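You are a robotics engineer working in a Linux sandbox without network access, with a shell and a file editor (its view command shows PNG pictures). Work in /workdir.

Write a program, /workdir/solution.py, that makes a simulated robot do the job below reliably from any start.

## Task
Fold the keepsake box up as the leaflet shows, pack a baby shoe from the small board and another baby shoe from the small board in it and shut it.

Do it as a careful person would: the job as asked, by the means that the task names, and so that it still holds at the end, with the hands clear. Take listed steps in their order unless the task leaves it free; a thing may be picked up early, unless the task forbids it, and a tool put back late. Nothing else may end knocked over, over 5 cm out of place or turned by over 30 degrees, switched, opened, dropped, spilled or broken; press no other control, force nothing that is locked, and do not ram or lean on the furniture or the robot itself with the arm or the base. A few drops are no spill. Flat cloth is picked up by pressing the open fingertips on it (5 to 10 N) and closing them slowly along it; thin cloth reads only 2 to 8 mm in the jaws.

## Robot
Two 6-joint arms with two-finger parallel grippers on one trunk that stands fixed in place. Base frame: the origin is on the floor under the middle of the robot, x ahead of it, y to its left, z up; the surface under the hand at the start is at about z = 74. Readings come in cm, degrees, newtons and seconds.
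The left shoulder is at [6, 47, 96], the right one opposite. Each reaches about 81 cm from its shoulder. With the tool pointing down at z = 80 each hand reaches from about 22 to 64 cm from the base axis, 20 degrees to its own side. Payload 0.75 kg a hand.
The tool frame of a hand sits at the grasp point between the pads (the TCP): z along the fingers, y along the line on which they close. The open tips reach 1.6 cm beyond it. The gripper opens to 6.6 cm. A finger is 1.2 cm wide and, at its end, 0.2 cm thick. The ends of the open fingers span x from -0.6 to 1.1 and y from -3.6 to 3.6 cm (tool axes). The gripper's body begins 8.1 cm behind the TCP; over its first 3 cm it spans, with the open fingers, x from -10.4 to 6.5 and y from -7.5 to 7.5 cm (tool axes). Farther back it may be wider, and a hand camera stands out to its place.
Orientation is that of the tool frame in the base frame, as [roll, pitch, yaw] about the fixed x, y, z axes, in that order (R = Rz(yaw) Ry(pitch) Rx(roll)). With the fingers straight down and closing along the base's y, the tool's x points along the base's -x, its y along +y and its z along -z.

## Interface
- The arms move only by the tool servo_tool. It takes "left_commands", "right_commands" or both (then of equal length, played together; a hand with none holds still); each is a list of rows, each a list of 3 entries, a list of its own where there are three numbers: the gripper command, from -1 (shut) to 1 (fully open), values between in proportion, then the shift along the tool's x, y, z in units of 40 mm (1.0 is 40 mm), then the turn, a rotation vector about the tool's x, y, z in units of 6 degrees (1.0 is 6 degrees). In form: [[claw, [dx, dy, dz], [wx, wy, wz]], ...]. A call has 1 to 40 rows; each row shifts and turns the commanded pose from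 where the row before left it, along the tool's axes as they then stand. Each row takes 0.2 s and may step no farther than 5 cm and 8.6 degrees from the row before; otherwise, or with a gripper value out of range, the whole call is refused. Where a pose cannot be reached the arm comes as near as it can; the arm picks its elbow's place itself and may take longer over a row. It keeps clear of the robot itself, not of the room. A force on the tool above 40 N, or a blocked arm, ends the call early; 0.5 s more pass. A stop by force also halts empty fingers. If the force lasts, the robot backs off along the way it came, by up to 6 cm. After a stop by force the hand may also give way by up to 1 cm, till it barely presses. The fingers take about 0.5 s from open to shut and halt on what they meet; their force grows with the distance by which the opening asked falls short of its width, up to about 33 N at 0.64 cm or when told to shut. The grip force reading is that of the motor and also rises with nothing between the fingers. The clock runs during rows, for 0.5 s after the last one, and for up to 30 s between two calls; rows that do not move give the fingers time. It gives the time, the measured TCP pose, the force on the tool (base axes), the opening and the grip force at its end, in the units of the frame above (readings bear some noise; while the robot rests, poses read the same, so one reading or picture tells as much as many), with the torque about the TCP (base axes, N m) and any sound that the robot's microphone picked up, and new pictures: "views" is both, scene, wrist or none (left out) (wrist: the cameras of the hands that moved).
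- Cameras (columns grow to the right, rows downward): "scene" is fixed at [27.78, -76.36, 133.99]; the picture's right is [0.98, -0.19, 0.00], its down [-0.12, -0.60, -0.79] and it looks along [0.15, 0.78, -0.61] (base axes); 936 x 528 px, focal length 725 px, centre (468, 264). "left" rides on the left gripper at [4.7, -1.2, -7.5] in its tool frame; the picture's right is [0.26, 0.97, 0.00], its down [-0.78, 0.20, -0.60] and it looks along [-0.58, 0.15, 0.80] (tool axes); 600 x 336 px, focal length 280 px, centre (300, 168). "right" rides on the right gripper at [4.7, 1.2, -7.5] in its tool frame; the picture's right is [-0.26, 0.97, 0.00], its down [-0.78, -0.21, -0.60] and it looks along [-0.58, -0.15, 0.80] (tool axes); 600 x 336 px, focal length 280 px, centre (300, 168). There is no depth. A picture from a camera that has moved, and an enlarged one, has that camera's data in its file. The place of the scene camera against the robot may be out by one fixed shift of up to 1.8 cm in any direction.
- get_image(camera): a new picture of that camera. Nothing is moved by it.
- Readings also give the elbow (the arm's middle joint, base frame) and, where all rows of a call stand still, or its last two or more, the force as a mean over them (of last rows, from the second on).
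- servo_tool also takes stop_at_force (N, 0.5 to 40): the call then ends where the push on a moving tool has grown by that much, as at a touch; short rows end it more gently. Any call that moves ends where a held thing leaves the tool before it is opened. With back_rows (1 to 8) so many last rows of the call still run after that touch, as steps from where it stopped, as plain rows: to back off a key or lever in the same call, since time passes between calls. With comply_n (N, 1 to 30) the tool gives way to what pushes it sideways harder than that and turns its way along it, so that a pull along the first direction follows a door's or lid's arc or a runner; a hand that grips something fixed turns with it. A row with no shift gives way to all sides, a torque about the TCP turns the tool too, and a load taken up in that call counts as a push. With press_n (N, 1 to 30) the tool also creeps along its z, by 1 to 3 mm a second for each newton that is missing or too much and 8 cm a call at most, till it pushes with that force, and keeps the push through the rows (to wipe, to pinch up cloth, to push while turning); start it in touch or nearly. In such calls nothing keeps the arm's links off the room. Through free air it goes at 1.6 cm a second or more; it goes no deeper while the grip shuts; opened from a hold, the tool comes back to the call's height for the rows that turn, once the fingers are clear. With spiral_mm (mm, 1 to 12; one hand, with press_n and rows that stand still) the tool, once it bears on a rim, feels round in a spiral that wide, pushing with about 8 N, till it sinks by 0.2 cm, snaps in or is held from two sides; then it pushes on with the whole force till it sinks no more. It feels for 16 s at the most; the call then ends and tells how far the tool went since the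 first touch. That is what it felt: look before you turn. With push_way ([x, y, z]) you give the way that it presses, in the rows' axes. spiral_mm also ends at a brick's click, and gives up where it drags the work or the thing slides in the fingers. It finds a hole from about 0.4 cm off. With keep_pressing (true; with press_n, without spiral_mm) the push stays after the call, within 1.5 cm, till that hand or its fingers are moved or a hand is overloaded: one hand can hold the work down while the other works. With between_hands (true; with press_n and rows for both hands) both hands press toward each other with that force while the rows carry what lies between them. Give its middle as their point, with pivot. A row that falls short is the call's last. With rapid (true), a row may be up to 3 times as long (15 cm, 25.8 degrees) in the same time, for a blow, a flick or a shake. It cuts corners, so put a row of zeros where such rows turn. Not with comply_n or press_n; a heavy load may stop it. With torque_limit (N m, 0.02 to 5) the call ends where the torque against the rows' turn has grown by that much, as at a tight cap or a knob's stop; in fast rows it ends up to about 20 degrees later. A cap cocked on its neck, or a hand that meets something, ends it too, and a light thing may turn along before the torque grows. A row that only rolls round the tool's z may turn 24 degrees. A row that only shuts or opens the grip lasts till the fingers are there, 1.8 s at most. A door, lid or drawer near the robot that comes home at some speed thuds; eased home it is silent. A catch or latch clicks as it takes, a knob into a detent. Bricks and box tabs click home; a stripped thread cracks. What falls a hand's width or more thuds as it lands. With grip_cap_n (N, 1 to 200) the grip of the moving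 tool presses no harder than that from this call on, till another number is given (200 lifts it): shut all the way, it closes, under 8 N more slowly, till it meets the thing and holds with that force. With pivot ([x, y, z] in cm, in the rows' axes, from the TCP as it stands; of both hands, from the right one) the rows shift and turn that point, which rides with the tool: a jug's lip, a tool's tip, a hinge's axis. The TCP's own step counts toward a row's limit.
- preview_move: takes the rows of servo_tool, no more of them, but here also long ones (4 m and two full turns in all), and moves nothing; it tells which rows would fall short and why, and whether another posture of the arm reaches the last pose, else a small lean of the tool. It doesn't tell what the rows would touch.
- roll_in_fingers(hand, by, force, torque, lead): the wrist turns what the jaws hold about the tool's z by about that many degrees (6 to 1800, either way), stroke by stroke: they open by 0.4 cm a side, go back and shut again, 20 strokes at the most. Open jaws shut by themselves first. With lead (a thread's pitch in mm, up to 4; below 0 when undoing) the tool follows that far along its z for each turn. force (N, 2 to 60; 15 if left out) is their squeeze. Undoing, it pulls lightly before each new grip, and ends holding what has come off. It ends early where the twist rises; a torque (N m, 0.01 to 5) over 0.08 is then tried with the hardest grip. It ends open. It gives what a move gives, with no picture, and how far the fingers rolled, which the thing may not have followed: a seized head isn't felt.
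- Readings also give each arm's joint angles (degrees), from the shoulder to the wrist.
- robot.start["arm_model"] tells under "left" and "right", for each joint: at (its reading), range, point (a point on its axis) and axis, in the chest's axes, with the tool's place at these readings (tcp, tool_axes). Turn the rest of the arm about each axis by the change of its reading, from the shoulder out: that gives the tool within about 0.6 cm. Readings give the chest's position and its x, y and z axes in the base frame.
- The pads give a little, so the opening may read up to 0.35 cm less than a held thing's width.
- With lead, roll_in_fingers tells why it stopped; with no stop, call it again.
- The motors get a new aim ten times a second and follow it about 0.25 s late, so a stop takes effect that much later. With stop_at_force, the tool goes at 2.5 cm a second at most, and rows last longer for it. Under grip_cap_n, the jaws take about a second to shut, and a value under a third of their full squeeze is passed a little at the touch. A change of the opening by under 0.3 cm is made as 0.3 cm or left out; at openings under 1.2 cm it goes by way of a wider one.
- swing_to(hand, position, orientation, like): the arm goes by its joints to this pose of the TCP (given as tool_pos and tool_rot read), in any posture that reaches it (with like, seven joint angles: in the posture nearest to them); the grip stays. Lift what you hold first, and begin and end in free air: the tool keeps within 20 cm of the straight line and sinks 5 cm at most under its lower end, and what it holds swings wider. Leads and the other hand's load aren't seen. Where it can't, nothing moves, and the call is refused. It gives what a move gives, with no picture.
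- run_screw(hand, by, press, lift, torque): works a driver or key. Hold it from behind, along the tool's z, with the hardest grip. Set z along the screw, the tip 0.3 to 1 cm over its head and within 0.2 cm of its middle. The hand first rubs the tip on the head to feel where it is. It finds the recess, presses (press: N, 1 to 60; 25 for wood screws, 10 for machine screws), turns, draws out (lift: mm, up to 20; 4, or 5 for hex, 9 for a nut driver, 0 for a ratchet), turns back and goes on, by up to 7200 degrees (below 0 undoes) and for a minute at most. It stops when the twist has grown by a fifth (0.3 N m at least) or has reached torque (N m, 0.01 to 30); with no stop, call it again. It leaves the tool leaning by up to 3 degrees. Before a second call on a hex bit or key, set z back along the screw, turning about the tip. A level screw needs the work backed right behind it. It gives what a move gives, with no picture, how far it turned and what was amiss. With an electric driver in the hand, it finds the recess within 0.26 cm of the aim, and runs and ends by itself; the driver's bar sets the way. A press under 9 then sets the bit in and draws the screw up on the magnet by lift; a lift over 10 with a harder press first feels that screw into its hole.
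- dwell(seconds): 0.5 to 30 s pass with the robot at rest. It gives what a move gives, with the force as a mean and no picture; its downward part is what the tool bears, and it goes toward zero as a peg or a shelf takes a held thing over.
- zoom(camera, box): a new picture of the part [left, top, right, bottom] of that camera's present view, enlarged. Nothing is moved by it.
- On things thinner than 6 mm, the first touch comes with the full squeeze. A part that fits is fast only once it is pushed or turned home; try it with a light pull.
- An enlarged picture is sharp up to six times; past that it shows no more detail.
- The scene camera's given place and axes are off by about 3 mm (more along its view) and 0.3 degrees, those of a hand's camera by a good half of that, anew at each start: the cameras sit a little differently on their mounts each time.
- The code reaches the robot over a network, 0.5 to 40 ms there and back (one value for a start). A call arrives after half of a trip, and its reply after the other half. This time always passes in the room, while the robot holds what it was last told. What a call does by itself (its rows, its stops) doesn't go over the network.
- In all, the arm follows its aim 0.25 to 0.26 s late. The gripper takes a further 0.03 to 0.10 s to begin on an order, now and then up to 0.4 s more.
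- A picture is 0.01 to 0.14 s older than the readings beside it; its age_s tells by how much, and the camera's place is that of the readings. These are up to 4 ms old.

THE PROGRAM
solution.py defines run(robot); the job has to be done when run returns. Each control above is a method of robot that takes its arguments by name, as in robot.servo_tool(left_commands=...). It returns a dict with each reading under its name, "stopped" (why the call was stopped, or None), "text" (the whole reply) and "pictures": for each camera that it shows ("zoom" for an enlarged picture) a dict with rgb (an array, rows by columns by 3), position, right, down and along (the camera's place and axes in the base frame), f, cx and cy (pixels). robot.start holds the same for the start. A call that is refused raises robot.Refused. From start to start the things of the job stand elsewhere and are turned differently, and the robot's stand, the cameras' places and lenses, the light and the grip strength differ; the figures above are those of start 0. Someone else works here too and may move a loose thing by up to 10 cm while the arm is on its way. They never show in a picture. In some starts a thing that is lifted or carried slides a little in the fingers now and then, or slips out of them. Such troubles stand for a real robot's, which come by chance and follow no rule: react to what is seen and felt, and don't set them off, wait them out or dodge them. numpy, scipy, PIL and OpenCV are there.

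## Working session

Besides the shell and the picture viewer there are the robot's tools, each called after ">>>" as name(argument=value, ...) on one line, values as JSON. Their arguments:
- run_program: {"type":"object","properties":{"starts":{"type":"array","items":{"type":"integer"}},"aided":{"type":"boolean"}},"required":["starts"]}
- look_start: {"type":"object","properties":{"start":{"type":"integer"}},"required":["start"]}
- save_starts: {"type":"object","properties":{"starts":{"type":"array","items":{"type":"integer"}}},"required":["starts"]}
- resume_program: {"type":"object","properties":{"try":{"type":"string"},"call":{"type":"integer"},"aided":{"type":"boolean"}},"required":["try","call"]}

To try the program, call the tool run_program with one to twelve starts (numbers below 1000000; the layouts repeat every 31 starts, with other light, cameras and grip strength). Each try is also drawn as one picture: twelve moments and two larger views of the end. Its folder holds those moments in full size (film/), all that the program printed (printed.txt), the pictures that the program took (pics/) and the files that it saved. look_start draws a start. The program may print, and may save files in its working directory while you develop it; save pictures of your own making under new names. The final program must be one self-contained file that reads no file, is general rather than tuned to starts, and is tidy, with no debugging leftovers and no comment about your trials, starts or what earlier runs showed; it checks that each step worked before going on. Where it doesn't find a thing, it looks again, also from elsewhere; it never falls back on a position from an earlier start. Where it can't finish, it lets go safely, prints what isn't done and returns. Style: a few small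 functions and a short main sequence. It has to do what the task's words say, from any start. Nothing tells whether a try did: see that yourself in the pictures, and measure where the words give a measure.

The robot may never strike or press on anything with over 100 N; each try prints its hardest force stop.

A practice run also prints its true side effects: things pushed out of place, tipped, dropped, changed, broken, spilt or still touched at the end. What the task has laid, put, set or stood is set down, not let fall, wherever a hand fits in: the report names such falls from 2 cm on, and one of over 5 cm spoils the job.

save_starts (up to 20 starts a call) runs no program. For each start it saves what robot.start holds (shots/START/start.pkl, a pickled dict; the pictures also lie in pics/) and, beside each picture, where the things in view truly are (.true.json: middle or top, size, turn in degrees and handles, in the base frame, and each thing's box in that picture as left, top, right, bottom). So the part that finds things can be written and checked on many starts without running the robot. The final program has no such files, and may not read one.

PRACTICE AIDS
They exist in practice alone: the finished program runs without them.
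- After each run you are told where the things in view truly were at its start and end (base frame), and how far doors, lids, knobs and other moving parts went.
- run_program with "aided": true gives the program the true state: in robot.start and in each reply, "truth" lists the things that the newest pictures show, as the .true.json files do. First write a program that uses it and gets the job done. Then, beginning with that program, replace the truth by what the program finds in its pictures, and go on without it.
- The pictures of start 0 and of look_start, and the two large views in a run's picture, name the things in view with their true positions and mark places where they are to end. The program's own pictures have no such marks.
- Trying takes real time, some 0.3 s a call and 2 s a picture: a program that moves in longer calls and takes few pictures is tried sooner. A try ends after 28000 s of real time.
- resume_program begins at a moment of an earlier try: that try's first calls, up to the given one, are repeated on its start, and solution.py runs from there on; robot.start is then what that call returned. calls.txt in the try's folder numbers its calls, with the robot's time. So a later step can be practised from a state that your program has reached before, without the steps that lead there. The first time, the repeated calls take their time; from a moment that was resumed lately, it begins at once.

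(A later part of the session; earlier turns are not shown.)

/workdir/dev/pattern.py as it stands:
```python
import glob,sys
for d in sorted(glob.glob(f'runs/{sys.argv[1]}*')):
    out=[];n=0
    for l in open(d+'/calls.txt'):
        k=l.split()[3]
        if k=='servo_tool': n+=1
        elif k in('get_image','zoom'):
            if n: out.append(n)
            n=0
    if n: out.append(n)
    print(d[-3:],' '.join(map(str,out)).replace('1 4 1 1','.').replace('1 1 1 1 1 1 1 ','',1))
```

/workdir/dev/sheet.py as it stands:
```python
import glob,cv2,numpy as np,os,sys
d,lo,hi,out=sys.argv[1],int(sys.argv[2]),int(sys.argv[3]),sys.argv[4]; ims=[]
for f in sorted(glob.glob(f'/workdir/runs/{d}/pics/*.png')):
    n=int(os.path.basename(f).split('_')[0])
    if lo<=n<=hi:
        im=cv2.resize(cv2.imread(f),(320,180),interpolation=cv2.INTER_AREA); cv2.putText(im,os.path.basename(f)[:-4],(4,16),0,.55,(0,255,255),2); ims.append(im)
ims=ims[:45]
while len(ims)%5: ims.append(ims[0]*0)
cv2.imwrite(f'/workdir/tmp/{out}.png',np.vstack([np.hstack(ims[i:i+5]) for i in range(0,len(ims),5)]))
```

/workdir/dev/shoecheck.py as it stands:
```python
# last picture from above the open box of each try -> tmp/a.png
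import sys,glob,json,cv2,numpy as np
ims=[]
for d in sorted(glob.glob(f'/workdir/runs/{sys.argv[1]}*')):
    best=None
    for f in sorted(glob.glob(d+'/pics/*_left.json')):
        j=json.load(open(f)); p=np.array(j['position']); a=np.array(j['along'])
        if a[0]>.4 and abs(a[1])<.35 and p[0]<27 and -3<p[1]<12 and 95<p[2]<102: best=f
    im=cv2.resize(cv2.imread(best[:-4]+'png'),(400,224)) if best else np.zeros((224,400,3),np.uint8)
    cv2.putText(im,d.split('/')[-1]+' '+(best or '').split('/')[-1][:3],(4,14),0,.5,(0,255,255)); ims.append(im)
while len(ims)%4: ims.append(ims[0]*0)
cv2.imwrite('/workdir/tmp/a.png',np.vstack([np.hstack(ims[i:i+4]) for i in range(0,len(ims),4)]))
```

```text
truly, at the start (base frame, cm): keepsake box middle [32.7, 0.9, 74.1], turned 171.0 degrees; baby shoe middle [38.1, 32.6, 76.2], turned 80.0 degrees; keepsake box inside top [32.7, 0.7, 74.3], turned 171.0 degrees; baby shoe middle [51.7, 29.5, 76.2], turned 75.0 degrees; small board middle [44.9, 31.0, 74.2], turned 77.0 degrees; keepsake box inner wall middle [35.3, 17.8, 74.1], turned to -0.0 degrees (shut 90.0, open 0.0); keepsake box wall top middle [34.8, 14.8, 74.1], turned to -0.0 degrees (shut 90.0, open 0.0); keepsake box front wall middle [34.4, 11.7, 74.1], turned to -0.0 degrees (shut 90.0, open 0.0); keepsake box back wall middle [31.1, -9.9, 74.1], turned to -0.0 degrees (shut 90.0, open 0.0); keepsake box left front ear middle [45.1, 9.9, 74.1], turned to -0.0 degrees (shut 90.0, open 0.0); keepsake box right front ear middle [23.5, 13.2, 74.1], turned to -0.0 degrees (shut 90.0, open 0.0); keepsake box right side middle [21.9, 2.5, 74.1], turned to -0.0 degrees (shut 90.0, open 0.0); keepsake box right back ear middle [20.4, -8.1, 74.1], turned to 0.0 degrees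 (shut 90.0, open 0.0); keepsake box left side middle [43.5, -0.7, 74.1], turned to -0.0 degrees (shut 90.0, open 0.0); keepsake box left back ear middle [41.9, -11.4, 74.1], turned to 0.0 degrees (shut 90.0, open 0.0); keepsake box lid middle [29.6, -20.2, 74.1], turned to 0.0 degrees (shut 90.0, open 0.0)
truly, at the end (base frame, cm): keepsake box wall top middle [35.1, 2.4, 79.7], turned to 81.6 degrees (shut 90.0, open 0.0); keepsake box front wall middle [35.1, 2.8, 76.9], turned to 89.6 degrees (shut 90.0, open 0.0); keepsake box inner wall middle [35.1, 2.1, 77.0], turned to 97.6 degrees (shut 90.0, open 0.0); keepsake box lid flap middle [35.1, 1.6, 76.8], turned to 85.7 degrees (shut 90.0, open 0.0); small board middle [44.8, 31.0, 74.2], turned 77.0 degrees; red network plug middle [36.3, -59.6, 75.8], turned 0.0 degrees; keepsake box lid middle [35.0, -6.1, 79.4], turned to 94.0 degrees (shut 90.0, open 0.0); keepsake box right side middle [26.9, -5.4, 76.9], turned to 89.6 degrees (shut 90.0, open 0.0); keepsake box right lid wing middle [27.4, -5.8, 77.3], turned to 91.6 degrees (shut 90.0, open 0.0); keepsake box back wall middle [35.0, -13.7, 76.9], turned to 87.9 degrees (shut 90.0, open 0.0); black power plug middle [31.5, -64.3, 75.8], turned 0.0 degrees; keepsake box left side middle [43.2, -5.4, 76.9], turned to 90.0 degrees (shut 90.0, open 0.0); keepsake box leaflet middle [67.3, 0.4, 87.3], turned -92.0 degrees
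truly, parts that move: keepsake box inner wall turns from 90 (shut) to 0 (open) degrees: -0 at the start, -0 to 109.8 on the way, 97.6 at the end; keepsake box wall top turns from 90 (shut) to 0 (open) degrees: -0 at the start, -0 to 98.2 on the way, 81.6 at the end; keepsake box front wall turns from 90 (shut) to 0 (open) degrees: -0 at the start, -3 to 90.5 on the way, 89.6 at the end; keepsake box back wall turns from 90 (shut) to 0 (open) degrees: -0 at the start, -1.3 to 90.5 on the way, 87.9 at the end; keepsake box left front ear turns from 90 (shut) to 0 (open) degrees: -0 at the start, -55.7 to 152.2 on the way, 89.6 at the end; keepsake box right front ear turns from 90 (shut) to 0 (open) degrees: -0 at the start, -48.4 to 153.2 on the way, 89.6 at the end; keepsake box right side turns from 90 (shut) to 0 (open) degrees: -0 at the start, -0 to 152.3 on the way, 89.6 at the end; keepsake box right back ear turns from 90 (shut) to 0 (open) degrees: 0 at the start, -48.4 to 154.5 on the way, 89.5 at the end

start 149: the program ran to its end; ended at 1384 s after 789 calls; force stops 0; side effects: none; picture: runs/104_start149/film.png
truly, at the start (base frame, cm): keepsake box middle [39.9, -0.4, 74.1], turned -167.0 degrees; baby shoe middle [35.8, 27.2, 76.2], turned -110.0 degrees; keepsake box inside top [39.9, -0.6, 74.3], turned -167.0 degrees; baby shoe middle [49.1, 22.8, 76.2], turned -105.0 degrees; small board middle [42.4, 25.1, 74.2], turned -108.0 degrees; keepsake box inner wall middle [36.1, 16.2, 74.1], turned to -0.0 degrees (shut 90.0, open 0.0); keepsake box left front ear middle [48.1, 12.5, 74.1], turned to -0.0 degrees (shut 90.0, open 0.0); keepsake box wall top middle [36.7, 13.3, 74.1], turned to -0.0 degrees (shut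 90.0, open 0.0); keepsake box front wall middle [37.4, 10.3, 74.1], turned to -0.0 degrees (shut 90.0, open 0.0); keepsake box right side middle [29.2, -2.8, 74.1], turned to -0.0 degrees (shut 90.0, open 0.0); keepsake box right back ear middle [31.6, -13.3, 74.1], turned to 0.0 degrees (shut 90.0, open 0.0); keepsake box back wall middle [42.3, -11.0, 74.1], turned to -0.0 degrees (shut 90.0, open 0.0); keepsake box right front ear middle [26.8, 7.7, 74.1], turned to -0.0 degrees (shut 90.0, open 0.0); keepsake box left side middle [50.5, 2.0, 74.1], turned to -0.0 degrees (shut 90.0, open 0.0); keepsake box right lid wing middle [35.1, -23.7, 74.1], turned to 0.0 degrees (shut 90.0, open 0.0); keepsake box lid middle [44.6, -21.2, 74.1], turned to 0.0 degrees (shut 90.0, open 0.0)
truly, at the end (base frame, cm): keepsake box middle [35.7, -4.9, 74.1], turned -180.0 degrees; keepsake box wall top middle [35.7, 3.0, 79.7], turned to 83.1 degrees (shut 90.0, open 0.0); small board middle [42.3, 24.8, 74.2], turned -108.0 degrees; keepsake box front wall middle [35.7, 3.3, 76.9], turned to 89.5 degrees (shut 90.0, open 0.0); keepsake box inner wall middle [35.7, 2.6, 77.0], turned to 96.2 degrees (shut 90.0, open 0.0); keepsake box lid flap middle [35.7, 2.1, 76.8], turned to 85.7 degrees (shut 90.0, open 0.0); keepsake box lid middle [35.7, -5.6, 79.4], turned to 94.1 degrees (shut 90.0, open 0.0); keepsake box right side middle [27.5, -4.9, 76.9], turned to 89.6 degrees (shut 90.0, open 0.0); keepsake box right lid wing middle [28.1, -5.3, 77.2], turned to 92.5 degrees (shut 90.0, open 0.0); keepsake box back wall middle [35.7, -13.1, 76.9], turned to 87.9 degrees (shut 90.0, open 0.0); keepsake box left side middle [43.9, -4.9, 76.9], turned to 89.6 degrees (shut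 90.0, open 0.0)
truly, parts that move: keepsake box inner wall turns from 90 (shut) to 0 (open) degrees: -0 at the start, -0 to 109.9 on the way, 96.2 at the end; keepsake box left front ear turns from 90 (shut) to 0 (open) degrees: -0 at the start, -61.7 to 151 on the way, 89.6 at the end; keepsake box wall top turns from 90 (shut) to 0 (open) degrees: -0 at the start, -0.1 to 98.1 on the way, 83.1 at the end; keepsake box front wall turns from 90 (shut) to 0 (open) degrees: -0 at the start, -3.4 to 90.5 on the way, 89.5 at the end; keepsake box right side turns from 90 (shut) to 0 (open) degrees: -0 at the start, -0 to 148.5 on the way, 89.6 at the end; keepsake box right back ear turns from 90 (shut) to 0 (open) degrees: 0 at the start, -33.2 to 153.7 on the way, 89.5 at the end; keepsake box back wall turns from 90 (shut) to 0 (open) degrees: -0 at the start, -0.7 to 90.5 on the way, 87.9 at the end; keepsake box right front ear turns from 90 (shut) to 0 (open) degrees: -0 at the start, -33.3 to 153.6 on the way, 89.6 at the end

start 150: the program ran to its end; ended at 1302 s after 743 calls; force stops 0; side effects: none; picture: runs/104_start150/film.png
truly, at the start (base frame, cm): keepsake box middle [39.1, 2.7, 74.1], turned 156.0 degrees; baby shoe middle [48.8, 29.4, 76.2], turned -80.0 degrees; keepsake box inside top [39.1, 2.5, 74.3], turned 156.0 degrees; baby shoe middle [34.9, 27.8, 76.2], turned -85.0 degrees; keepsake box right back ear middle [24.8, -2.8, 74.1], turned to 0.0 degrees (shut 90.0, open 0.0); keepsake box back wall middle [34.8, -7.3, 74.1], turned to -0.0 degrees (shut 90.0, open 0.0); keepsake box right side middle [29.1, 7.0, 74.1], turned to -0.0 degrees (shut 90.0, open 0.0); small board middle [41.8, 28.7,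 74.2], turned -83.0 degrees; keepsake box right lid wing middle [21.5, -13.2, 74.1], turned to 0.0 degrees (shut 90.0, open 0.0); keepsake box lid middle [30.6, -16.9, 74.1], turned to 0.0 degrees (shut 90.0, open 0.0); keepsake box left back ear middle [44.8, -11.6, 74.1], turned to 0.0 degrees (shut 90.0, open 0.0); keepsake box right front ear middle [33.5, 16.9, 74.1], turned to -0.0 degrees (shut 90.0, open 0.0); keepsake box left side middle [49.1, -1.7, 74.1], turned to -0.0 degrees (shut 90.0, open 0.0); keepsake box inner wall middle [46.0, 18.3, 74.1], turned to -0.0 degrees (shut 90.0, open 0.0); keepsake box front wall middle [43.5, 12.7, 74.1], turned to -0.0 degrees (shut 90.0, open 0.0); keepsake box left lid wing middle [39.5, -21.1, 74.1], turned to 0.0 degrees (shut 90.0, open 0.0)
truly, at the end (base frame, cm): keepsake box wall top middle [35.2, 3.0, 79.7], turned to 81.3 degrees (shut 90.0, open 0.0); keepsake box front wall middle [35.2, 3.3, 76.9], turned to 89.6 degrees (shut 90.0, open 0.0); keepsake box inner wall middle [35.2, 2.6, 77.0], turned to 97.8 degrees (shut 90.0, open 0.0); keepsake box lid flap middle [35.2, 2.2, 76.9], turned to 86.1 degrees (shut 90.0, open 0.0); small board middle [41.8, 28.3, 74.2], turned -83.0 degrees; keepsake box lid middle [35.1, -5.6, 79.4], turned to 93.7 degrees (shut 90.0, open 0.0); keepsake box right side middle [27.0, -4.8, 76.9], turned to 89.5 degrees (shut 90.0, open 0.0); keepsake box right lid wing middle [27.5, -5.2, 77.3], turned to 90.5 degrees (shut 90.0, open 0.0); keepsake box back wall middle [35.1, -13.1, 76.9], turned to 87.8 degrees (shut 90.0, open 0.0); keepsake box left side middle [43.3, -4.9, 76.9], turned to 89.8 degrees (shut 90.0, open 0.0); keepsake box leaflet middle [72.0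, 6.8, 87.3], turned -82.0 degrees
truly, parts that move: keepsake box right back ear turns from 90 (shut) to 0 (open) degrees: 0 at the start, -46.3 to 154 on the way, 89.5 at the end; keepsake box back wall turns from 90 (shut) to 0 (open) degrees: -0 at the start, -1 to 90.5 on the way, 87.8 at the end; keepsake box right side turns from 90 (shut) to 0 (open) degrees: -0 at the start, -0 to 151.4 on the way, 89.5 at the end; keepsake box right lid wing turns from 90 (shut) to 0 (open) degrees: 0 at the start, 0 to 160 on the way, 90.5 at the end; keepsake box lid turns from 90 (shut) to 0 (open) degrees: 0 at the start, -0.2 to 93.7 on the way, 93.7 at the end; keepsake box left back ear turns from 90 (shut) to 0 (open) degrees: 0 at the start, -60.8 to 152.4 on the way, 89.5 at the end; keepsake box right front ear turns from 90 (shut) to 0 (open) degrees: -0 at the start, -46.4 to 154.1 on the way, 89.6 at the end; keepsake box left side turns from 90 (shut) to 0 (open) degrees: -0 at the start, -0 to 155.7 on the way, 89.8 at the end

start 151: the program ran to its end; ended at 1311 s after 745 calls; force stops 0; side effects: none; picture: runs/104_start151/film.png
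truly, at the start (base frame, cm): keepsake box middle [48.9, -2.9, 74.1], turned 177.0 degrees; baby shoe middle [36.6, 26.8, 76.2], turned 95.0 degrees; keepsake box inside top [48.9, -3.1, 74.3], turned 177.0 degrees; baby shoe middle [50.6, 27.2, 76.2], turned 90.0 degrees; small board middle [43.6, 27.0, 74.2], turned 92.0 degrees; keepsake box right back ear middle [37.5, -13.1, 74.1], turned to 0.0 degrees (shut 90.0, open 0.0); keepsake box right side middle [38.0, -2.3, 74.1], turned to -0.0 degrees (shut 90.0, open 0.0); keepsake box back wall middle [48.4, -13.8, 74.1], turned to -0.0 degrees (shut 90.0, open 0.0); keepsake box right front ear middle [38.6, 8.4, 74.1], turned to -0.0 degrees (shut 90.0, open 0.0); keepsake box right lid wing middle [38.0, -24.0, 74.1], turned to 0.0 degrees (shut 90.0, open 0.0); keepsake box inner wall middle [49.8, 14.1, 74.1], turned to -0.0 degrees (shut 90.0, open 0.0); keepsake box wall top middle [49.6, 11.1, 74.1], turned to -0.0 degrees (shut 90.0, open 0.0); keepsake box lid middle [47.8, -24.2, 74.1], turned to 0.0 degrees (shut 90.0, open 0.0); keepsake box front wall middle [49.5, 8.0, 74.1], turned to -0.0 degrees (shut 90.0, open 0.0); keepsake box left back ear middle [59.2, -14.2, 74.1], turned to 0.0 degrees (shut 90.0, open 0.0); keepsake box left side middle [59.8, -3.4, 74.1], turned to -0.0 degrees (shut 90.0, open 0.0)
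truly, at the end (base frame, cm): keepsake box wall top middle [35.3, 3.2, 79.7], turned to 81.6 degrees (shut 90.0, open 0.0); keepsake box front wall middle [35.3, 3.5, 76.9], turned to 89.5 degrees (shut 90.0, open 0.0); keepsake box inner wall middle [35.3, 2.8, 77.0], turned to 97.5 degrees (shut 90.0, open 0.0); small board middle [43.6, 27.1, 74.2], turned 92.0 degrees; keepsake box lid middle [35.2, -5.4, 79.4], turned to 93.9 degrees (shut 90.0, open 0.0); keepsake box right side middle [27.0, -4.5, 76.9], turned to 89.6 degrees (shut 90.0, open 0.0); keepsake box right lid wing middle [27.5, -5.0, 77.3], turned to 90.8 degrees (shut 90.0, open 0.0); keepsake box back wall middle [35.0, -12.9, 76.9], turned to 87.8 degrees (shut 90.0, open 0.0); keepsake box left side middle [43.3, -4.8, 76.9], turned to 89.9 degrees (shut 90.0, open 0.0)
truly, parts that move: keepsake box right back ear turns from 90 (shut) to 0 (open) degrees: 0 at the start, -40.1 to 154.3 on the way, 89.5 at the end; keepsake box right side turns from 90 (shut) to 0 (open) degrees: -0 at the start, -0 to 149.4 on the way, 89.6 at the end; keepsake box back wall turns from 90 (shut) to 0 (open) degrees: -0 at the start, -0.5 to 90.5 on the way, 87.8 at the end; keepsake box right front ear turns from 90 (shut) to 0 (open) degrees: -0 at the start, -40.1 to 154.5 on the way, 89.6 at the end; keepsake box right lid wing turns from 90 (shut) to 0 (open) degrees: 0 at the start, 0 to 158.9 on the way, 90.8 at the end; keepsake box inner wall turns from 90 (shut) to 0 (open) degrees: -0 at the start, -0 to 109.7 on the way, 97.5 at the end; keepsake box wall top turns from 90 (shut) to 0 (open) degrees: -0 at the start, -0 to 98.3 on the way, 81.6 at the end; keepsake box lid turns from 90 (shut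) to 0 (open) degrees: 0 at the start, -0.2 to 93.9 on the way, 93.9 at the end

start 152: the program ran to its end; ended at 1284 s after 725 calls; force stops 0; side effects: none; picture: runs/104_start152/film.png
truly, at the start (base frame, cm): keepsake box middle [36.3, -10.8, 74.1], turned -168.0 degrees; baby shoe middle [51.0, 27.8, 76.2], turned 101.0 degrees; keepsake box inside top [36.3, -10.9, 74.3], turned -168.0 degrees; baby shoe middle [37.3, 24.8, 76.2], turned 106.0 degrees; small board middle [44.2, 26.2, 74.2], turned 103.0 degrees; keepsake box inner wall middle [32.6, 5.9, 74.1], turned to -0.0 degrees (shut 90.0, open 0.0); keepsake box right front ear middle [23.3, -2.6, 74.1], turned to -0.0 degrees (shut 90.0, open 0.0); keepsake box front wall middle [33.9, -0.1, 74.1], turned to -0.0 degrees (shut 90.0, open 0.0); keepsake box wall top middle [33.3, 2.9, 74.1], turned to -0.0 degrees (shut 90.0, open 0.0); keepsake box right side middle [25.6, -13.1, 74.1], turned to -0.0 degrees (shut 90.0, open 0.0); keepsake box left front ear middle [44.6, 2.1, 74.1], turned to -0.0 degrees (shut 90.0, open 0.0); keepsake box left side middle [46.9, -8.5, 74.1], turned to -0.0 degrees (shut 90.0, open 0.0); keepsake box right back ear middle [27.9, -23.6, 74.1], turned to 0.0 degrees (shut 90.0, open 0.0); keepsake box back wall middle [38.6, -21.4, 74.1], turned to -0.0 degrees (shut 90.0, open 0.0); keepsake box left back ear middle [49.2, -19.0, 74.1], turned to 0.0 degrees (shut 90.0, open 0.0); keepsake box leaflet middle [67.3, -4.6, 87.3], turned -79.0 degrees
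truly, at the end (base frame, cm): keepsake box wall top middle [34.5, 3.7, 79.7], turned to 81.6 degrees (shut 90.0, open 0.0); keepsake box front wall middle [34.5, 4.0, 76.9], turned to 89.6 degrees (shut 90.0, open 0.0); keepsake box inner wall middle [34.5, 3.3, 77.0], turned to 98.2 degrees (shut 90.0, open 0.0); keepsake box lid flap middle [34.5, 2.9, 76.8], turned to 85.0 degrees (shut 90.0, open 0.0); small board middle [44.2, 26.1, 74.2], turned 103.0 degrees; keepsake box lid middle [34.7, -4.9, 79.4], turned to 94.1 degrees (shut 90.0, open 0.0); keepsake box right side middle [26.5, -4.3, 76.9], turned to 90.1 degrees (shut 90.0, open 0.0); keepsake box right lid wing middle [27.0, -4.8, 77.3], turned to 91.1 degrees (shut 90.0, open 0.0); keepsake box back wall middle [34.8, -12.4, 76.9], turned to 87.8 degrees (shut 90.0, open 0.0); keepsake box left side middle [42.8, -4.0, 76.9], turned to 89.9 degrees (shut 90.0, open 0.0); red network plug middle [36.3, -64.6, 75.8], turned 0.0 degrees; black power plug middle [31.5, -69.3, 75.8], turned 0.0 degrees
truly, parts that move: keepsake box inner wall turns from 90 (shut) to 0 (open) degrees: -0 at the start, -0 to 109.1 on the way, 98.2 at the end; keepsake box right front ear turns from 90 (shut) to 0 (open) degrees: -0 at the start, -62.4 to 154.8 on the way, 89.6 at the end; keepsake box front wall turns from 90 (shut) to 0 (open) degrees: -0 at the start, -2.9 to 90.5 on the way, 89.6 at the end; keepsake box wall top turns from 90 (shut) to 0 (open) degrees: -0 at the start, -0 to 98.2 on the way, 81.6 at the end; keepsake box right side turns from 90 (shut) to 0 (open) degrees: -0 at the start, -0 to 156.3 on the way, 90.1 at the end; keepsake box left front ear turns from 90 (shut) to 0 (open) degrees: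 -0 at the start, -65.8 to 151.9 on the way, 89.6 at the end; keepsake box left side turns from 90 (shut) to 0 (open) degrees: -0 at the start, -0 to 156.8 on the way, 89.9 at the end; keepsake box right back ear turns from 90 (shut) to 0 (open) degrees: 0 at the start, -62.4 to 154.9 on the way, 89.5 at the end

start 153: the program ran to its end; ended at 1287 s after 742 calls; force stops 0; side effects: none; picture: runs/104_start153/film.png
truly, at the start (base frame, cm): keepsake box middle [44.2, -2.0, 74.1], turned 158.0 degrees; baby shoe middle [41.2, 30.7, 76.2], turned -82.0 degrees; keepsake box inside top [44.1, -2.2, 74.3], turned 158.0 degrees; baby shoe middle [55.0, 33.2, 76.2], turned -77.0 degrees; small board middle [48.1, 32.0, 74.2], turned -80.0 degrees; keepsake box right back ear middle [30.1, -8.0, 74.1], turned to 0.0 degrees (shut 90.0, open 0.0); keepsake box right side middle [34.1, 2.0, 74.1], turned to -0.0 degrees (shut 90.0, open 0.0); keepsake box back wall middle [40.1, -12.2, 74.1], turned to -0.0 degrees (shut 90.0, open 0.0); keepsake box right lid wing middle [27.0, -18.5, 74.1], turned to 0.0 degrees (shut 90.0, open 0.0); keepsake box lid middle [36.3, -21.8, 74.1], turned to 0.0 degrees (shut 90.0, open 0.0); keepsake box right front ear middle [38.1, 12.0, 74.1], turned to -0.0 degrees (shut 90.0, open 0.0); keepsake box left back ear middle [50.3, -16.1, 74.1], turned to 0.0 degrees (shut 90.0, open 0.0); keepsake box front wall middle [48.3, 8.1, 74.1], turned to -0.0 degrees (shut 90.0, open 0.0); keepsake box left side middle [54.3, -6.1, 74.1], turned to -0.0 degrees (shut 90.0, open 0.0); keepsake box left lid wing middle [45.3, -25.8, 74.1], turned to 0.0 degrees (shut 90.0, open 0.0); keepsake box wall top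 middle [49.4, 11.0, 74.1], turned to -0.0 degrees (shut 90.0, open 0.0)
truly, at the end (base frame, cm): keepsake box wall top middle [34.9, 3.1, 79.7], turned to 80.8 degrees (shut 90.0, open 0.0); keepsake box front wall middle [34.9, 3.5, 76.9], turned to 89.6 degrees (shut 90.0, open 0.0); keepsake box inner wall middle [34.9, 2.8, 77.0], turned to 98.5 degrees (shut 90.0, open 0.0); keepsake box lid middle [34.9, -5.4, 79.4], turned to 94.0 degrees (shut 90.0, open 0.0); keepsake box right side middle [26.8, -4.8, 76.9], turned to 89.6 degrees (shut 90.0, open 0.0); small board middle [48.2, 31.7, 74.2], turned -80.0 degrees; keepsake box right lid wing middle [27.3, -5.2, 77.3], turned to 91.0 degrees (shut 90.0, open 0.0); keepsake box back wall middle [35.0, -13.0, 76.9], turned to 87.8 degrees (shut 90.0, open 0.0); keepsake box left side middle [43.1, -4.7, 76.9], turned to 89.9 degrees (shut 90.0, open 0.0)
truly, parts that move: keepsake box right back ear turns from 90 (shut) to 0 (open) degrees: 0 at the start, -45.2 to 154.4 on the way, 89.5 at the end; keepsake box right side turns from 90 (shut) to 0 (open) degrees: -0 at the start, -0 to 151.3 on the way, 89.6 at the end; keepsake box back wall turns from 90 (shut) to 0 (open) degrees: -0 at the start, -0.9 to 90.5 on the way, 87.8 at the end; keepsake box right lid wing turns from 90 (shut) to 0 (open) degrees: 0 at the start, 0 to 161.9 on the way, 91 at the end; keepsake box lid turns from 90 (shut) to 0 (open) degrees: 0 at the start, -0.2 to 94.1 on the way, 94 at the end; keepsake box right front ear turns from 90 (shut) to 0 (open) degrees: -0 at the start, -45.2 to 154.3 on the way, 89.6 at the end; keepsake box left back ear turns from 90 (shut) to 0 (open) degrees: 0 at the start, -56.2 to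 152.7 on the way, 89.5 at the end; keepsake box front wall turns from 90 (shut) to 0 (open) degrees: -0 at the start, -2 to 90.5 on the way, 89.6 at the end

start 154: the program ran to its end; ended at 186 s after 136 calls; force stops 0; side effects: none; picture: runs/104_start154/film.png
truly, at the start (base frame, cm): keepsake box middle [34.2, -1.2, 74.1], turned 143.0 degrees; baby shoe middle [32.8, 28.3, 76.2], turned -93.0 degrees; keepsake box inside top [34.1, -1.4, 74.3], turned 143.0 degrees; baby shoe middle [46.8, 28.1, 76.2], turned -88.0 degrees; keepsake box back wall middle [27.6, -10.0, 74.1], turned to -0.0 degrees (shut 90.0, open 0.0); small board middle [39.8, 28.3, 74.2], turned -91.0 degrees; keepsake box right side middle [25.4, 5.3, 74.1], turned to -0.0 degrees (shut 90.0, open 0.0); keepsake box right back ear middle [19.0, -3.3, 74.1], turned to 0.0 degrees (shut 90.0, open 0.0); keepsake box left side middle [42.9, -7.8, 74.1], turned to -0.0 degrees (shut 90.0, open 0.0); keepsake box left back ear middle [36.4, -16.4, 74.1], turned to 0.0 degrees (shut 90.0, open 0.0); keepsake box front wall middle [40.7, 7.5, 74.1], turned to -0.0 degrees (shut 90.0, open 0.0); keepsake box lid middle [21.4, -18.3, 74.1], turned to -0.0 degrees (shut 90.0, open 0.0); keepsake box right front ear middle [31.9, 13.9, 74.1], turned to -0.0 degrees (shut 90.0, open 0.0); keepsake box right lid wing middle [13.3, -12.7, 74.1], turned to 0.0 degrees (shut 90.0, open 0.0); keepsake box wall top middle [42.6, 10.0, 74.1], turned to -0.0 degrees (shut 90.0, open 0.0); keepsake box left front ear middle [49.3, 0.8, 74.1], turned to -0.0 degrees (shut 90.0, open 0.0)
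truly, at the end (base frame, cm): keepsake box middle [31.5, 6.6, 74.2], turned 148.0 degrees; baby shoe middle [32.9, 30.8, 76.2], turned -97.0 degrees; keepsake box inside top [31.5, 6.5, 74.3], turned 148.0 degrees; baby shoe middle [46.8, 29.5, 76.2], turned -93.0 degrees; small board middle [39.9, 30.4, 74.2], turned -96.0 degrees; keepsake box right front ear middle [27.9, 21.5, 74.2], turned to 0.3 degrees (shut 90.0, open 0.0); keepsake box left lid wing middle [28.5, -16.9, 74.2], turned to 0.4 degrees (shut 90.0, open 0.0); keepsake box inner wall middle [40.5, 21.2, 74.2], turned to 0.4 degrees (shut 90.0, open 0.0); keepsake box wall top middle [38.9, 18.6, 74.2], turned to 0.9 degrees (shut 90.0, open 0.0); keepsake box front wall middle [37.3, 15.9, 74.2], turned to -0.0 degrees (shut 90.0, open 0.0); keepsake box lid flap middle [15.1, -20.0, 74.2], turned to 0.1 degrees (shut 90.0, open 0.0); keepsake box lid middle [20.3, -11.5, 74.1], turned to 0.0 degrees (shut 90.0, open 0.0); keepsake box left back ear middle [35.2, -8.2, 74.2], turned to 0.1 degrees (shut 90.0, open 0.0); keepsake box right side middle [22.3, 12.4, 74.2], turned to 0.1 degrees (shut 90.0, open 0.0); keepsake box left front ear middle [46.5, 10.1, 74.2], turned to 0.3 degrees (shut 90.0, open 0.0); keepsake box back wall middle [25.8, -2.7, 74.1], turned to 0.0 degrees (shut 90.0, open 0.0)
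truly, parts that move: keepsake box back wall turns from 90 (shut) to 0 (open) degrees: -0 at the start, -0.2 to -0 on the way, 0 at the end; keepsake box right side turns from 90 (shut) to 0 (open) degrees: -0 at the start, -0 to 0.1 on the way, 0.1 at the end; keepsake box right back ear turns from 90 (shut) to 0 (open) degrees: 0 at the start, 0 to 0.1 on the way, 0.1 at the end; keepsake box left side turns from 90 (shut) to 0 (open) degrees: -0 at the start, -0 to 0.4 on the way, 0.4 at the end; keepsake box left back ear turns from 90 (shut) to 0 (open) degrees: 0 at the start, 0 to 0.1 on the way, 0.1 at the end; keepsake box front wall turns from 90 (shut) to 0 (open) degrees: -0 at the start, -0.1 to -0 on the way, -0 at the end; keepsake box lid turns from 90 (shut) to 0 (open) degrees: -0 at the start, -0 to 0.2 on the way, 0 at the end; keepsake box right front ear turns from 90 (shut) to 0 (open) degrees: -0 at the start, -0 to 0.3 on the way, 0.3 at the end
Not done: fold the box, pack the shoes, shut the box (the far wall is not up).

start 155: the program ran to its end; ended at 1297 s after 735 calls; force stops 0; side effects: none; picture: runs/104_start155/film.png
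truly, at the start (base frame, cm): keepsake box middle [41.0, -1.6, 74.1], turned -171.0 degrees; baby shoe middle [44.2, 27.9, 76.2], turned -68.0 degrees; keepsake box inside top [41.0, -1.8, 74.3], turned -171.0 degrees; baby shoe middle [30.9, 23.5, 76.2], turned -73.0 degrees; keepsake box right side middle [30.2, -3.4, 74.1], turned to -0.0 degrees (shut 90.0, open 0.0); keepsake box right back ear middle [32.0, -14.0, 74.1], turned to 0.0 degrees (shut 90.0, open 0.0); keepsake box back wall middle [42.8, -12.4, 74.1], turned to -0.0 degrees (shut 90.0, open 0.0); small board middle [37.5, 25.8, 74.2], turned -71.0 degrees; keepsake box right front ear middle [28.5, 7.2, 74.1], turned to -0.0 degrees (shut 90.0, open 0.0); keepsake box front wall middle [39.2, 9.2, 74.1], turned to -0.0 degrees (shut 90.0, open 0.0); keepsake box right lid wing middle [34.9, -24.6, 74.1], turned to 0.0 degrees (shut 90.0, open 0.0); keepsake box inner wall middle [38.2, 15.2, 74.1], turned to -0.0 degrees (shut 90.0, open 0.0); keepsake box lid middle [44.5, -22.6, 74.1], turned to 0.0 degrees (shut 90.0, open 0.0); keepsake box left side middle [51.8, 0.2, 74.1], turned to -0.0 degrees (shut 90.0, open 0.0); keepsake box left back ear middle [53.5, -10.4, 74.1], turned to 0.0 degrees (shut 90.0, open 0.0); keepsake box wall top middle [38.7, 12.2, 74.1], turned to -0.0 degrees (shut 90.0, open 0.0)
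truly, at the end (base frame, cm): keepsake box wall top middle [35.2, 3.0, 79.7], turned to 82.3 degrees (shut 90.0, open 0.0); small board middle [37.5, 25.6, 74.2], turned -71.0 degrees; keepsake box front wall middle [35.2, 3.4, 76.9], turned to 89.6 degrees (shut 90.0, open 0.0); keepsake box inner wall middle [35.1, 2.7, 77.0], turned to 97.6 degrees (shut 90.0, open 0.0); keepsake box lid flap middle [35.1, 2.2, 76.8], turned to 84.9 degrees (shut 90.0, open 0.0); keepsake box lid middle [35.1, -5.5, 79.4], turned to 94.1 degrees (shut 90.0, open 0.0); keepsake box right side middle [26.9, -4.8, 76.9], turned to 89.7 degrees (shut 90.0, open 0.0); keepsake box right lid wing middle [27.5, -5.2, 77.2], turned to 91.8 degrees (shut 90.0, open 0.0); keepsake box back wall middle [35.0, -13.1, 76.9], turned to 87.8 degrees (shut 90.0, open 0.0); keepsake box left side middle [43.3, -4.9, 76.9], turned to 89.6 degrees (shut 90.0, open 0.0); red network plug middle [41.3, -64.6, 75.8], turned 0.0 degrees; black power plug middle [36.5, -69.3, 75.8], turned 0.0 degrees
truly, parts that move: keepsake box right side turns from 90 (shut) to 0 (open) degrees: -0 at the start, -0 to 154.2 on the way, 89.7 at the end; keepsake box right back ear turns from 90 (shut) to 0 (open) degrees: 0 at the start, -57.8 to 154 on the way, 89.5 at the end; keepsake box back wall turns from 90 (shut) to 0 (open) degrees: -0 at the start, -0.9 to 90.5 on the way, 87.8 at the end; keepsake box right front ear turns from 90 (shut) to 0 (open) degrees: -0 at the start, -57.8 to 153.8 on the way, 89.6 at the end; keepsake box front wall turns from 90 (shut) to 0 (open) degrees: -0 at the start, -1.4 to 90.5 on the way, 89.6 at the end; keepsake box right lid wing turns from 90 (shut) to 0 (open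) degrees: 0 at the start, 0 to 160.4 on the way, 91.8 at the end; keepsake box inner wall turns from 90 (shut) to 0 (open) degrees: -0 at the start, -0 to 109.4 on the way, 97.6 at the end; keepsake box lid turns from 90 (shut) to 0 (open) degrees: 0 at the start, -0.2 to 94.1 on the way, 94.1 at the end

start 156: the program ran to its end; ended at 1304 s after 730 calls; force stops 0; side effects: none; picture: runs/104_start156/film.png
truly, at the start (base frame, cm): keepsake box middle [43.9, -6.7, 74.1], turned 173.0 degrees; baby shoe middle [44.6, 27.0, 76.2], turned 78.0 degrees; keepsake box inside top [43.9, -6.9, 74.3], turned 173.0 degrees; baby shoe middle [58.1, 23.3, 76.2], turned 73.0 degrees; keepsake box right side middle [33.1, -5.3, 74.1], turned to -0.0 degrees (shut 90.0, open 0.0); keepsake box right back ear middle [31.8, -16.0, 74.1], turned to 0.0 degrees (shut 90.0, open 0.0); keepsake box back wall middle [42.6, -17.5, 74.1], turned to -0.0 degrees (shut 90.0, open 0.0); keepsake box right front ear middle [34.5, 5.4, 74.1], turned to -0.0 degrees (shut 90.0, open 0.0); keepsake box right lid wing middle [31.5, -26.9, 74.1], turned to 0.0 degrees (shut 90.0, open 0.0); keepsake box front wall middle [45.3, 4.2, 74.1], turned to -0.0 degrees (shut 90.0, open 0.0); keepsake box lid middle [41.2, -27.8, 74.1], turned to 0.0 degrees (shut 90.0, open 0.0); keepsake box wall top middle [45.7, 7.2, 74.1], turned to -0.0 degrees (shut 90.0, open 0.0); keepsake box left side middle [54.8, -8.1, 74.1], turned to -0.0 degrees (shut 90.0, open 0.0); keepsake box left back ear middle [53.4, -18.7, 74.1], turned to 0.0 degrees (shut 90.0, open 0.0); keepsake box inner wall middle [46.1, 10.2, 74.1], turned to -0.0 degrees (shut 90.0, open 0.0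); small board middle [51.3, 25.1, 74.2], turned 75.0 degrees
truly, at the end (base frame, cm): keepsake box wall top middle [34.5, 3.2, 79.7], turned to 89.2 degrees (shut 90.0, open 0.0); keepsake box front wall middle [34.5, 3.5, 76.9], turned to 89.5 degrees (shut 90.0, open 0.0); keepsake box inner wall middle [34.4, 2.8, 76.9], turned to 90.1 degrees (shut 90.0, open 0.0); keepsake box lid middle [34.3, -5.4, 79.3], turned to 94.4 degrees (shut 90.0, open 0.0); keepsake box right side middle [26.2, -4.5, 76.9], turned to 89.9 degrees (shut 90.0, open 0.0); keepsake box right lid wing middle [26.7, -5.0, 77.2], turned to 90.9 degrees (shut 90.0, open 0.0); small board middle [51.4, 25.0, 74.2], turned 75.0 degrees; keepsake box back wall middle [34.2, -12.9, 76.9], turned to 87.9 degrees (shut 90.0, open 0.0); keepsake box left side middle [42.5, -4.8, 76.9], turned to 89.9 degrees (shut 90.0, open 0.0)
truly, parts that move: keepsake box right side turns from 90 (shut) to 0 (open) degrees: -0 at the start, -0 to 152.6 on the way, 89.9 at the end; keepsake box right back ear turns from 90 (shut) to 0 (open) degrees: 0 at the start, -51.8 to 153.6 on the way, 89.5 at the end; keepsake box back wall turns from 90 (shut) to 0 (open) degrees: -0 at the start, -0.9 to 90.4 on the way, 87.9 at the end; keepsake box right front ear turns from 90 (shut) to 0 (open) degrees: -0 at the start, -51.8 to 153.6 on the way, 89.6 at the end; keepsake box right lid wing turns from 90 (shut) to 0 (open) degrees: 0 at the start, 0 to 158.9 on the way, 90.9 at the end; keepsake box front wall turns from 90 (shut) to 0 (open) degrees: -0 at the start, -2.6 to 90.5 on the way, 89.5 at the end; keepsake box lid turns from 90 (shut) to 0 (open) degrees: 0 at the start, -0.2 to 94.4 on the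 way, 94.4 at the end; keepsake box wall top turns from 90 (shut) to 0 (open) degrees: -0 at the start, -0.1 to 98.3 on the way, 89.2 at the end
```

```bash
cd /workdir; cat runs/104_*/printed.txt; python3 dev/pattern.py 104; python3 dev/shoecheck.py 104; python3 dev/sheet.py 104_start154 0 140 b; cat runs/104_start154/calls.txt | awk '{printf "%s %s %s; ", $1,$2,substr($4,1,5)}'
```

```text
Not done: fold the box, pack the shoes, shut the box (the far wall is not up).
138 11 1 7 1 10 1 7 1 7 1 7 1 10 1 1 7 1 10 1 7 1 7 1 7 1 1 46 . 47 . 7 1 1 7 . 7 . 7 . 47 1 1 22 1 4 . 47 1 5 1 1 47 . 40 1 1 1 1 8 6 1 1 1 9 1 1 1 8 6 1 1 1 4 . 6 12 14 5
140 10 1 10 1 1 47 . 47 . 7 1 1 7 . 7 . 7 . 47 1 1 26 1 4 . 47 1 5 1 1 47 . 40 1 1 1 1 8 6 1 1 1 8 6 1 1 1 4 . 6 12 14 5
147 8 1 10 1 10 1 1 47 . 47 . 6 1 1 7 . 7 1 1 6 . 47 1 1 23 1 4 . 47 1 5 1 1 47 . 40 1 1 1 1 8 6 1 1 1 8 6 1 1 1 4 . 6 12 14 5
148 8 1 1 46 . 47 . 7 1 1 7 . 7 . 7 . 47 1 1 22 1 3 1 4 . 47 1 5 1 1 47 . 40 1 1 1 1 8 6 1 1 1 8 6 1 1 1 4 . 6 12 14 5
149 13 1 7 1 1 47 . 20 . 47 . 7 1 1 7 . 7 . 7 . 47 1 1 27 1 4 . 47 1 5 1 1 47 . 40 1 1 1 1 8 6 1 1 1 8 6 1 1 1 4 . 6 12 14 5
150 9 1 8 1 1 47 . 47 . 7 1 1 7 . 7 . 7 . 47 1 1 25 1 4 . 47 1 5 1 1 47 . 40 1 1 1 1 8 6 1 1 1 8 6 1 1 1 4 . 6 12 14 5
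151 10 1 6 1 1 47 . 47 . 6 1 1 7 . 7 . 7 . 47 1 1 29 1 4 . 47 1 5 1 1 47 . 40 1 1 1 1 8 6 1 1 1 8 6 1 1 1 4 . 6 12 14 5
152 8 1 1 47 . 47 . 7 1 1 7 . 7 . 7 . 47 1 1 23 1 4 . 47 1 5 1 1 47 . 40 1 1 1 1 8 6 1 1 1 8 6 1 1 1 4 . 6 12 14 5
153 8 1 8 1 1 47 . 47 . 7 1 1 7 . 7 . 7 . 47 1 1 25 1 4 . 47 1 5 1 1 47 . 40 1 1 1 1 8 6 1 1 1 8 6 1 1 1 4 . 6 12 14 5
154 8 1 1 6 1 6 1 6 1 6 1 6 1 6 1 6 2
155 13 1 10 1 1 47 . 47 . 7 1 1 7 . 7 1 1 6 . 47 1 1 23 1 4 . 47 1 5 1 1 47 . 40 1 1 1 1 8 6 1 1 1 8 6 1 1 1 4 . 6 12 14 5
156 12 1 1 47 . 47 . 7 1 1 7 . 7 . 7 . 47 1 1 24 1 4 . 47 1 5 1 1 47 . 40 1 1 1 1 8 6 1 1 1 8 6 1 1 1 4 . 6 12 14 5
1 3.8 servo; 2 4.9 dwell; 3 4.9 get_i; 4 5.0 get_i; 5 6.7 servo; 6 7.8 dwell; 7 7.8 get_i; 8 7.9 get_i; 9 11.7 servo; 10 12.7 dwell; 11 12.7 get_i; 12 12.8 get_i; 13 15.2 servo; 14 16.2 dwell; 15 16.2 get_i; 16 16.3 get_i; 17 18.8 servo; 18 19.9 dwell; 19 19.9 get_i; 20 19.9 get_i; 21 28.1 servo; 22 29.1 dwell; 23 29.2 get_i; 24 29.2 get_i; 25 31.5 servo; 26 32.6 dwell; 27 32.6 get_i; 28 32.6 get_i; 29 35.6 servo; 30 37.7 servo; 31 40.5 servo; 32 41.9 servo; 33 43.2 servo; 34 44.0 servo; 35 47.0 servo; 36 49.8 servo; 37 50.8 dwell; 38 50.8 get_i; 39 50.9 get_i; 40 53.4 servo; 41 54.4 dwell; 42 54.5 get_i; 43 54.5 get_i; 44 57.1 servo; 45 58.2 dwell; 46 58.2 get_i; 47 58.2 get_i; 48 61.2 servo; 49 63.5 servo; 50 65.3 servo; 51 66.7 servo; 52 68.0 servo; 53 71.6 servo; 54 72.6 dwell; 55 72.7 get_i; 56 72.7 get_i; 57 75.4 servo; 58 76.4 dwell; 59 76.4 get_i; 60 76.5 get_i; 61 79.7 servo; 62 81.9 servo; 63 83.8 servo; 64 85.2 servo; 65 86.5 servo; 66 90.3 servo; 67 91.4 dwell; 68 91.4 get_i; 69 91.5 get_i; 70 94.1 servo; 71 95.1 dwell; 72 95.2 get_i; 73 95.2 get_i; 74 98.1 servo; 75 100.3 servo; 76 102.2 servo; 77 103.6 servo; 78 105.0 servo; 79 108.7 servo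; 80 109.7 dwell; 81 109.7 get_i; 82 109.8 get_i; 83 112.4 servo; 84 113.5 dwell; 85 113.5 get_i; 86 113.5 get_i; 87 116.5 servo; 88 118.4 servo; 89 120.4 servo; 90 121.8 servo; 91 123.1 servo; 92 126.7 servo; 93 127.7 dwell; 94 127.8 get_i; 95 127.8 get_i; 96 130.5 servo; 97 131.6 dwell; 98 131.6 get_i; 99 131.6 get_i; 100 134.6 servo; 101 136.5 servo; 102 138.5 servo; 103 139.8 servo; 104 141.2 servo; 105 145.0 servo; 106 146.0 dwell; 107 146.1 get_i; 108 146.1 get_i; 109 148.7 servo; 110 149.8 dwell; 111 149.8 get_i; 112 149.8 get_i; 113 152.8 servo; 114 154.8 servo; 115 156.7 servo; 116 158.1 servo; 117 159.4 servo; 118 163.1 servo; 119 164.1 dwell; 120 164.1 get_i; 121 164.2 get_i; 122 166.9 servo; 123 167.9 dwell; 124 167.9 get_i; 125 168.0 get_i; 126 170.9 servo; 127 173.0 servo; 128 175.0 servo; 129 176.3 servo; 130 177.7 servo; 131 181.3 servo; 132 182.3 dwell; 133 182.3 get_i; 134 182.4 get_i; 135 184.5 servo; 136 186.0 servo; 
```

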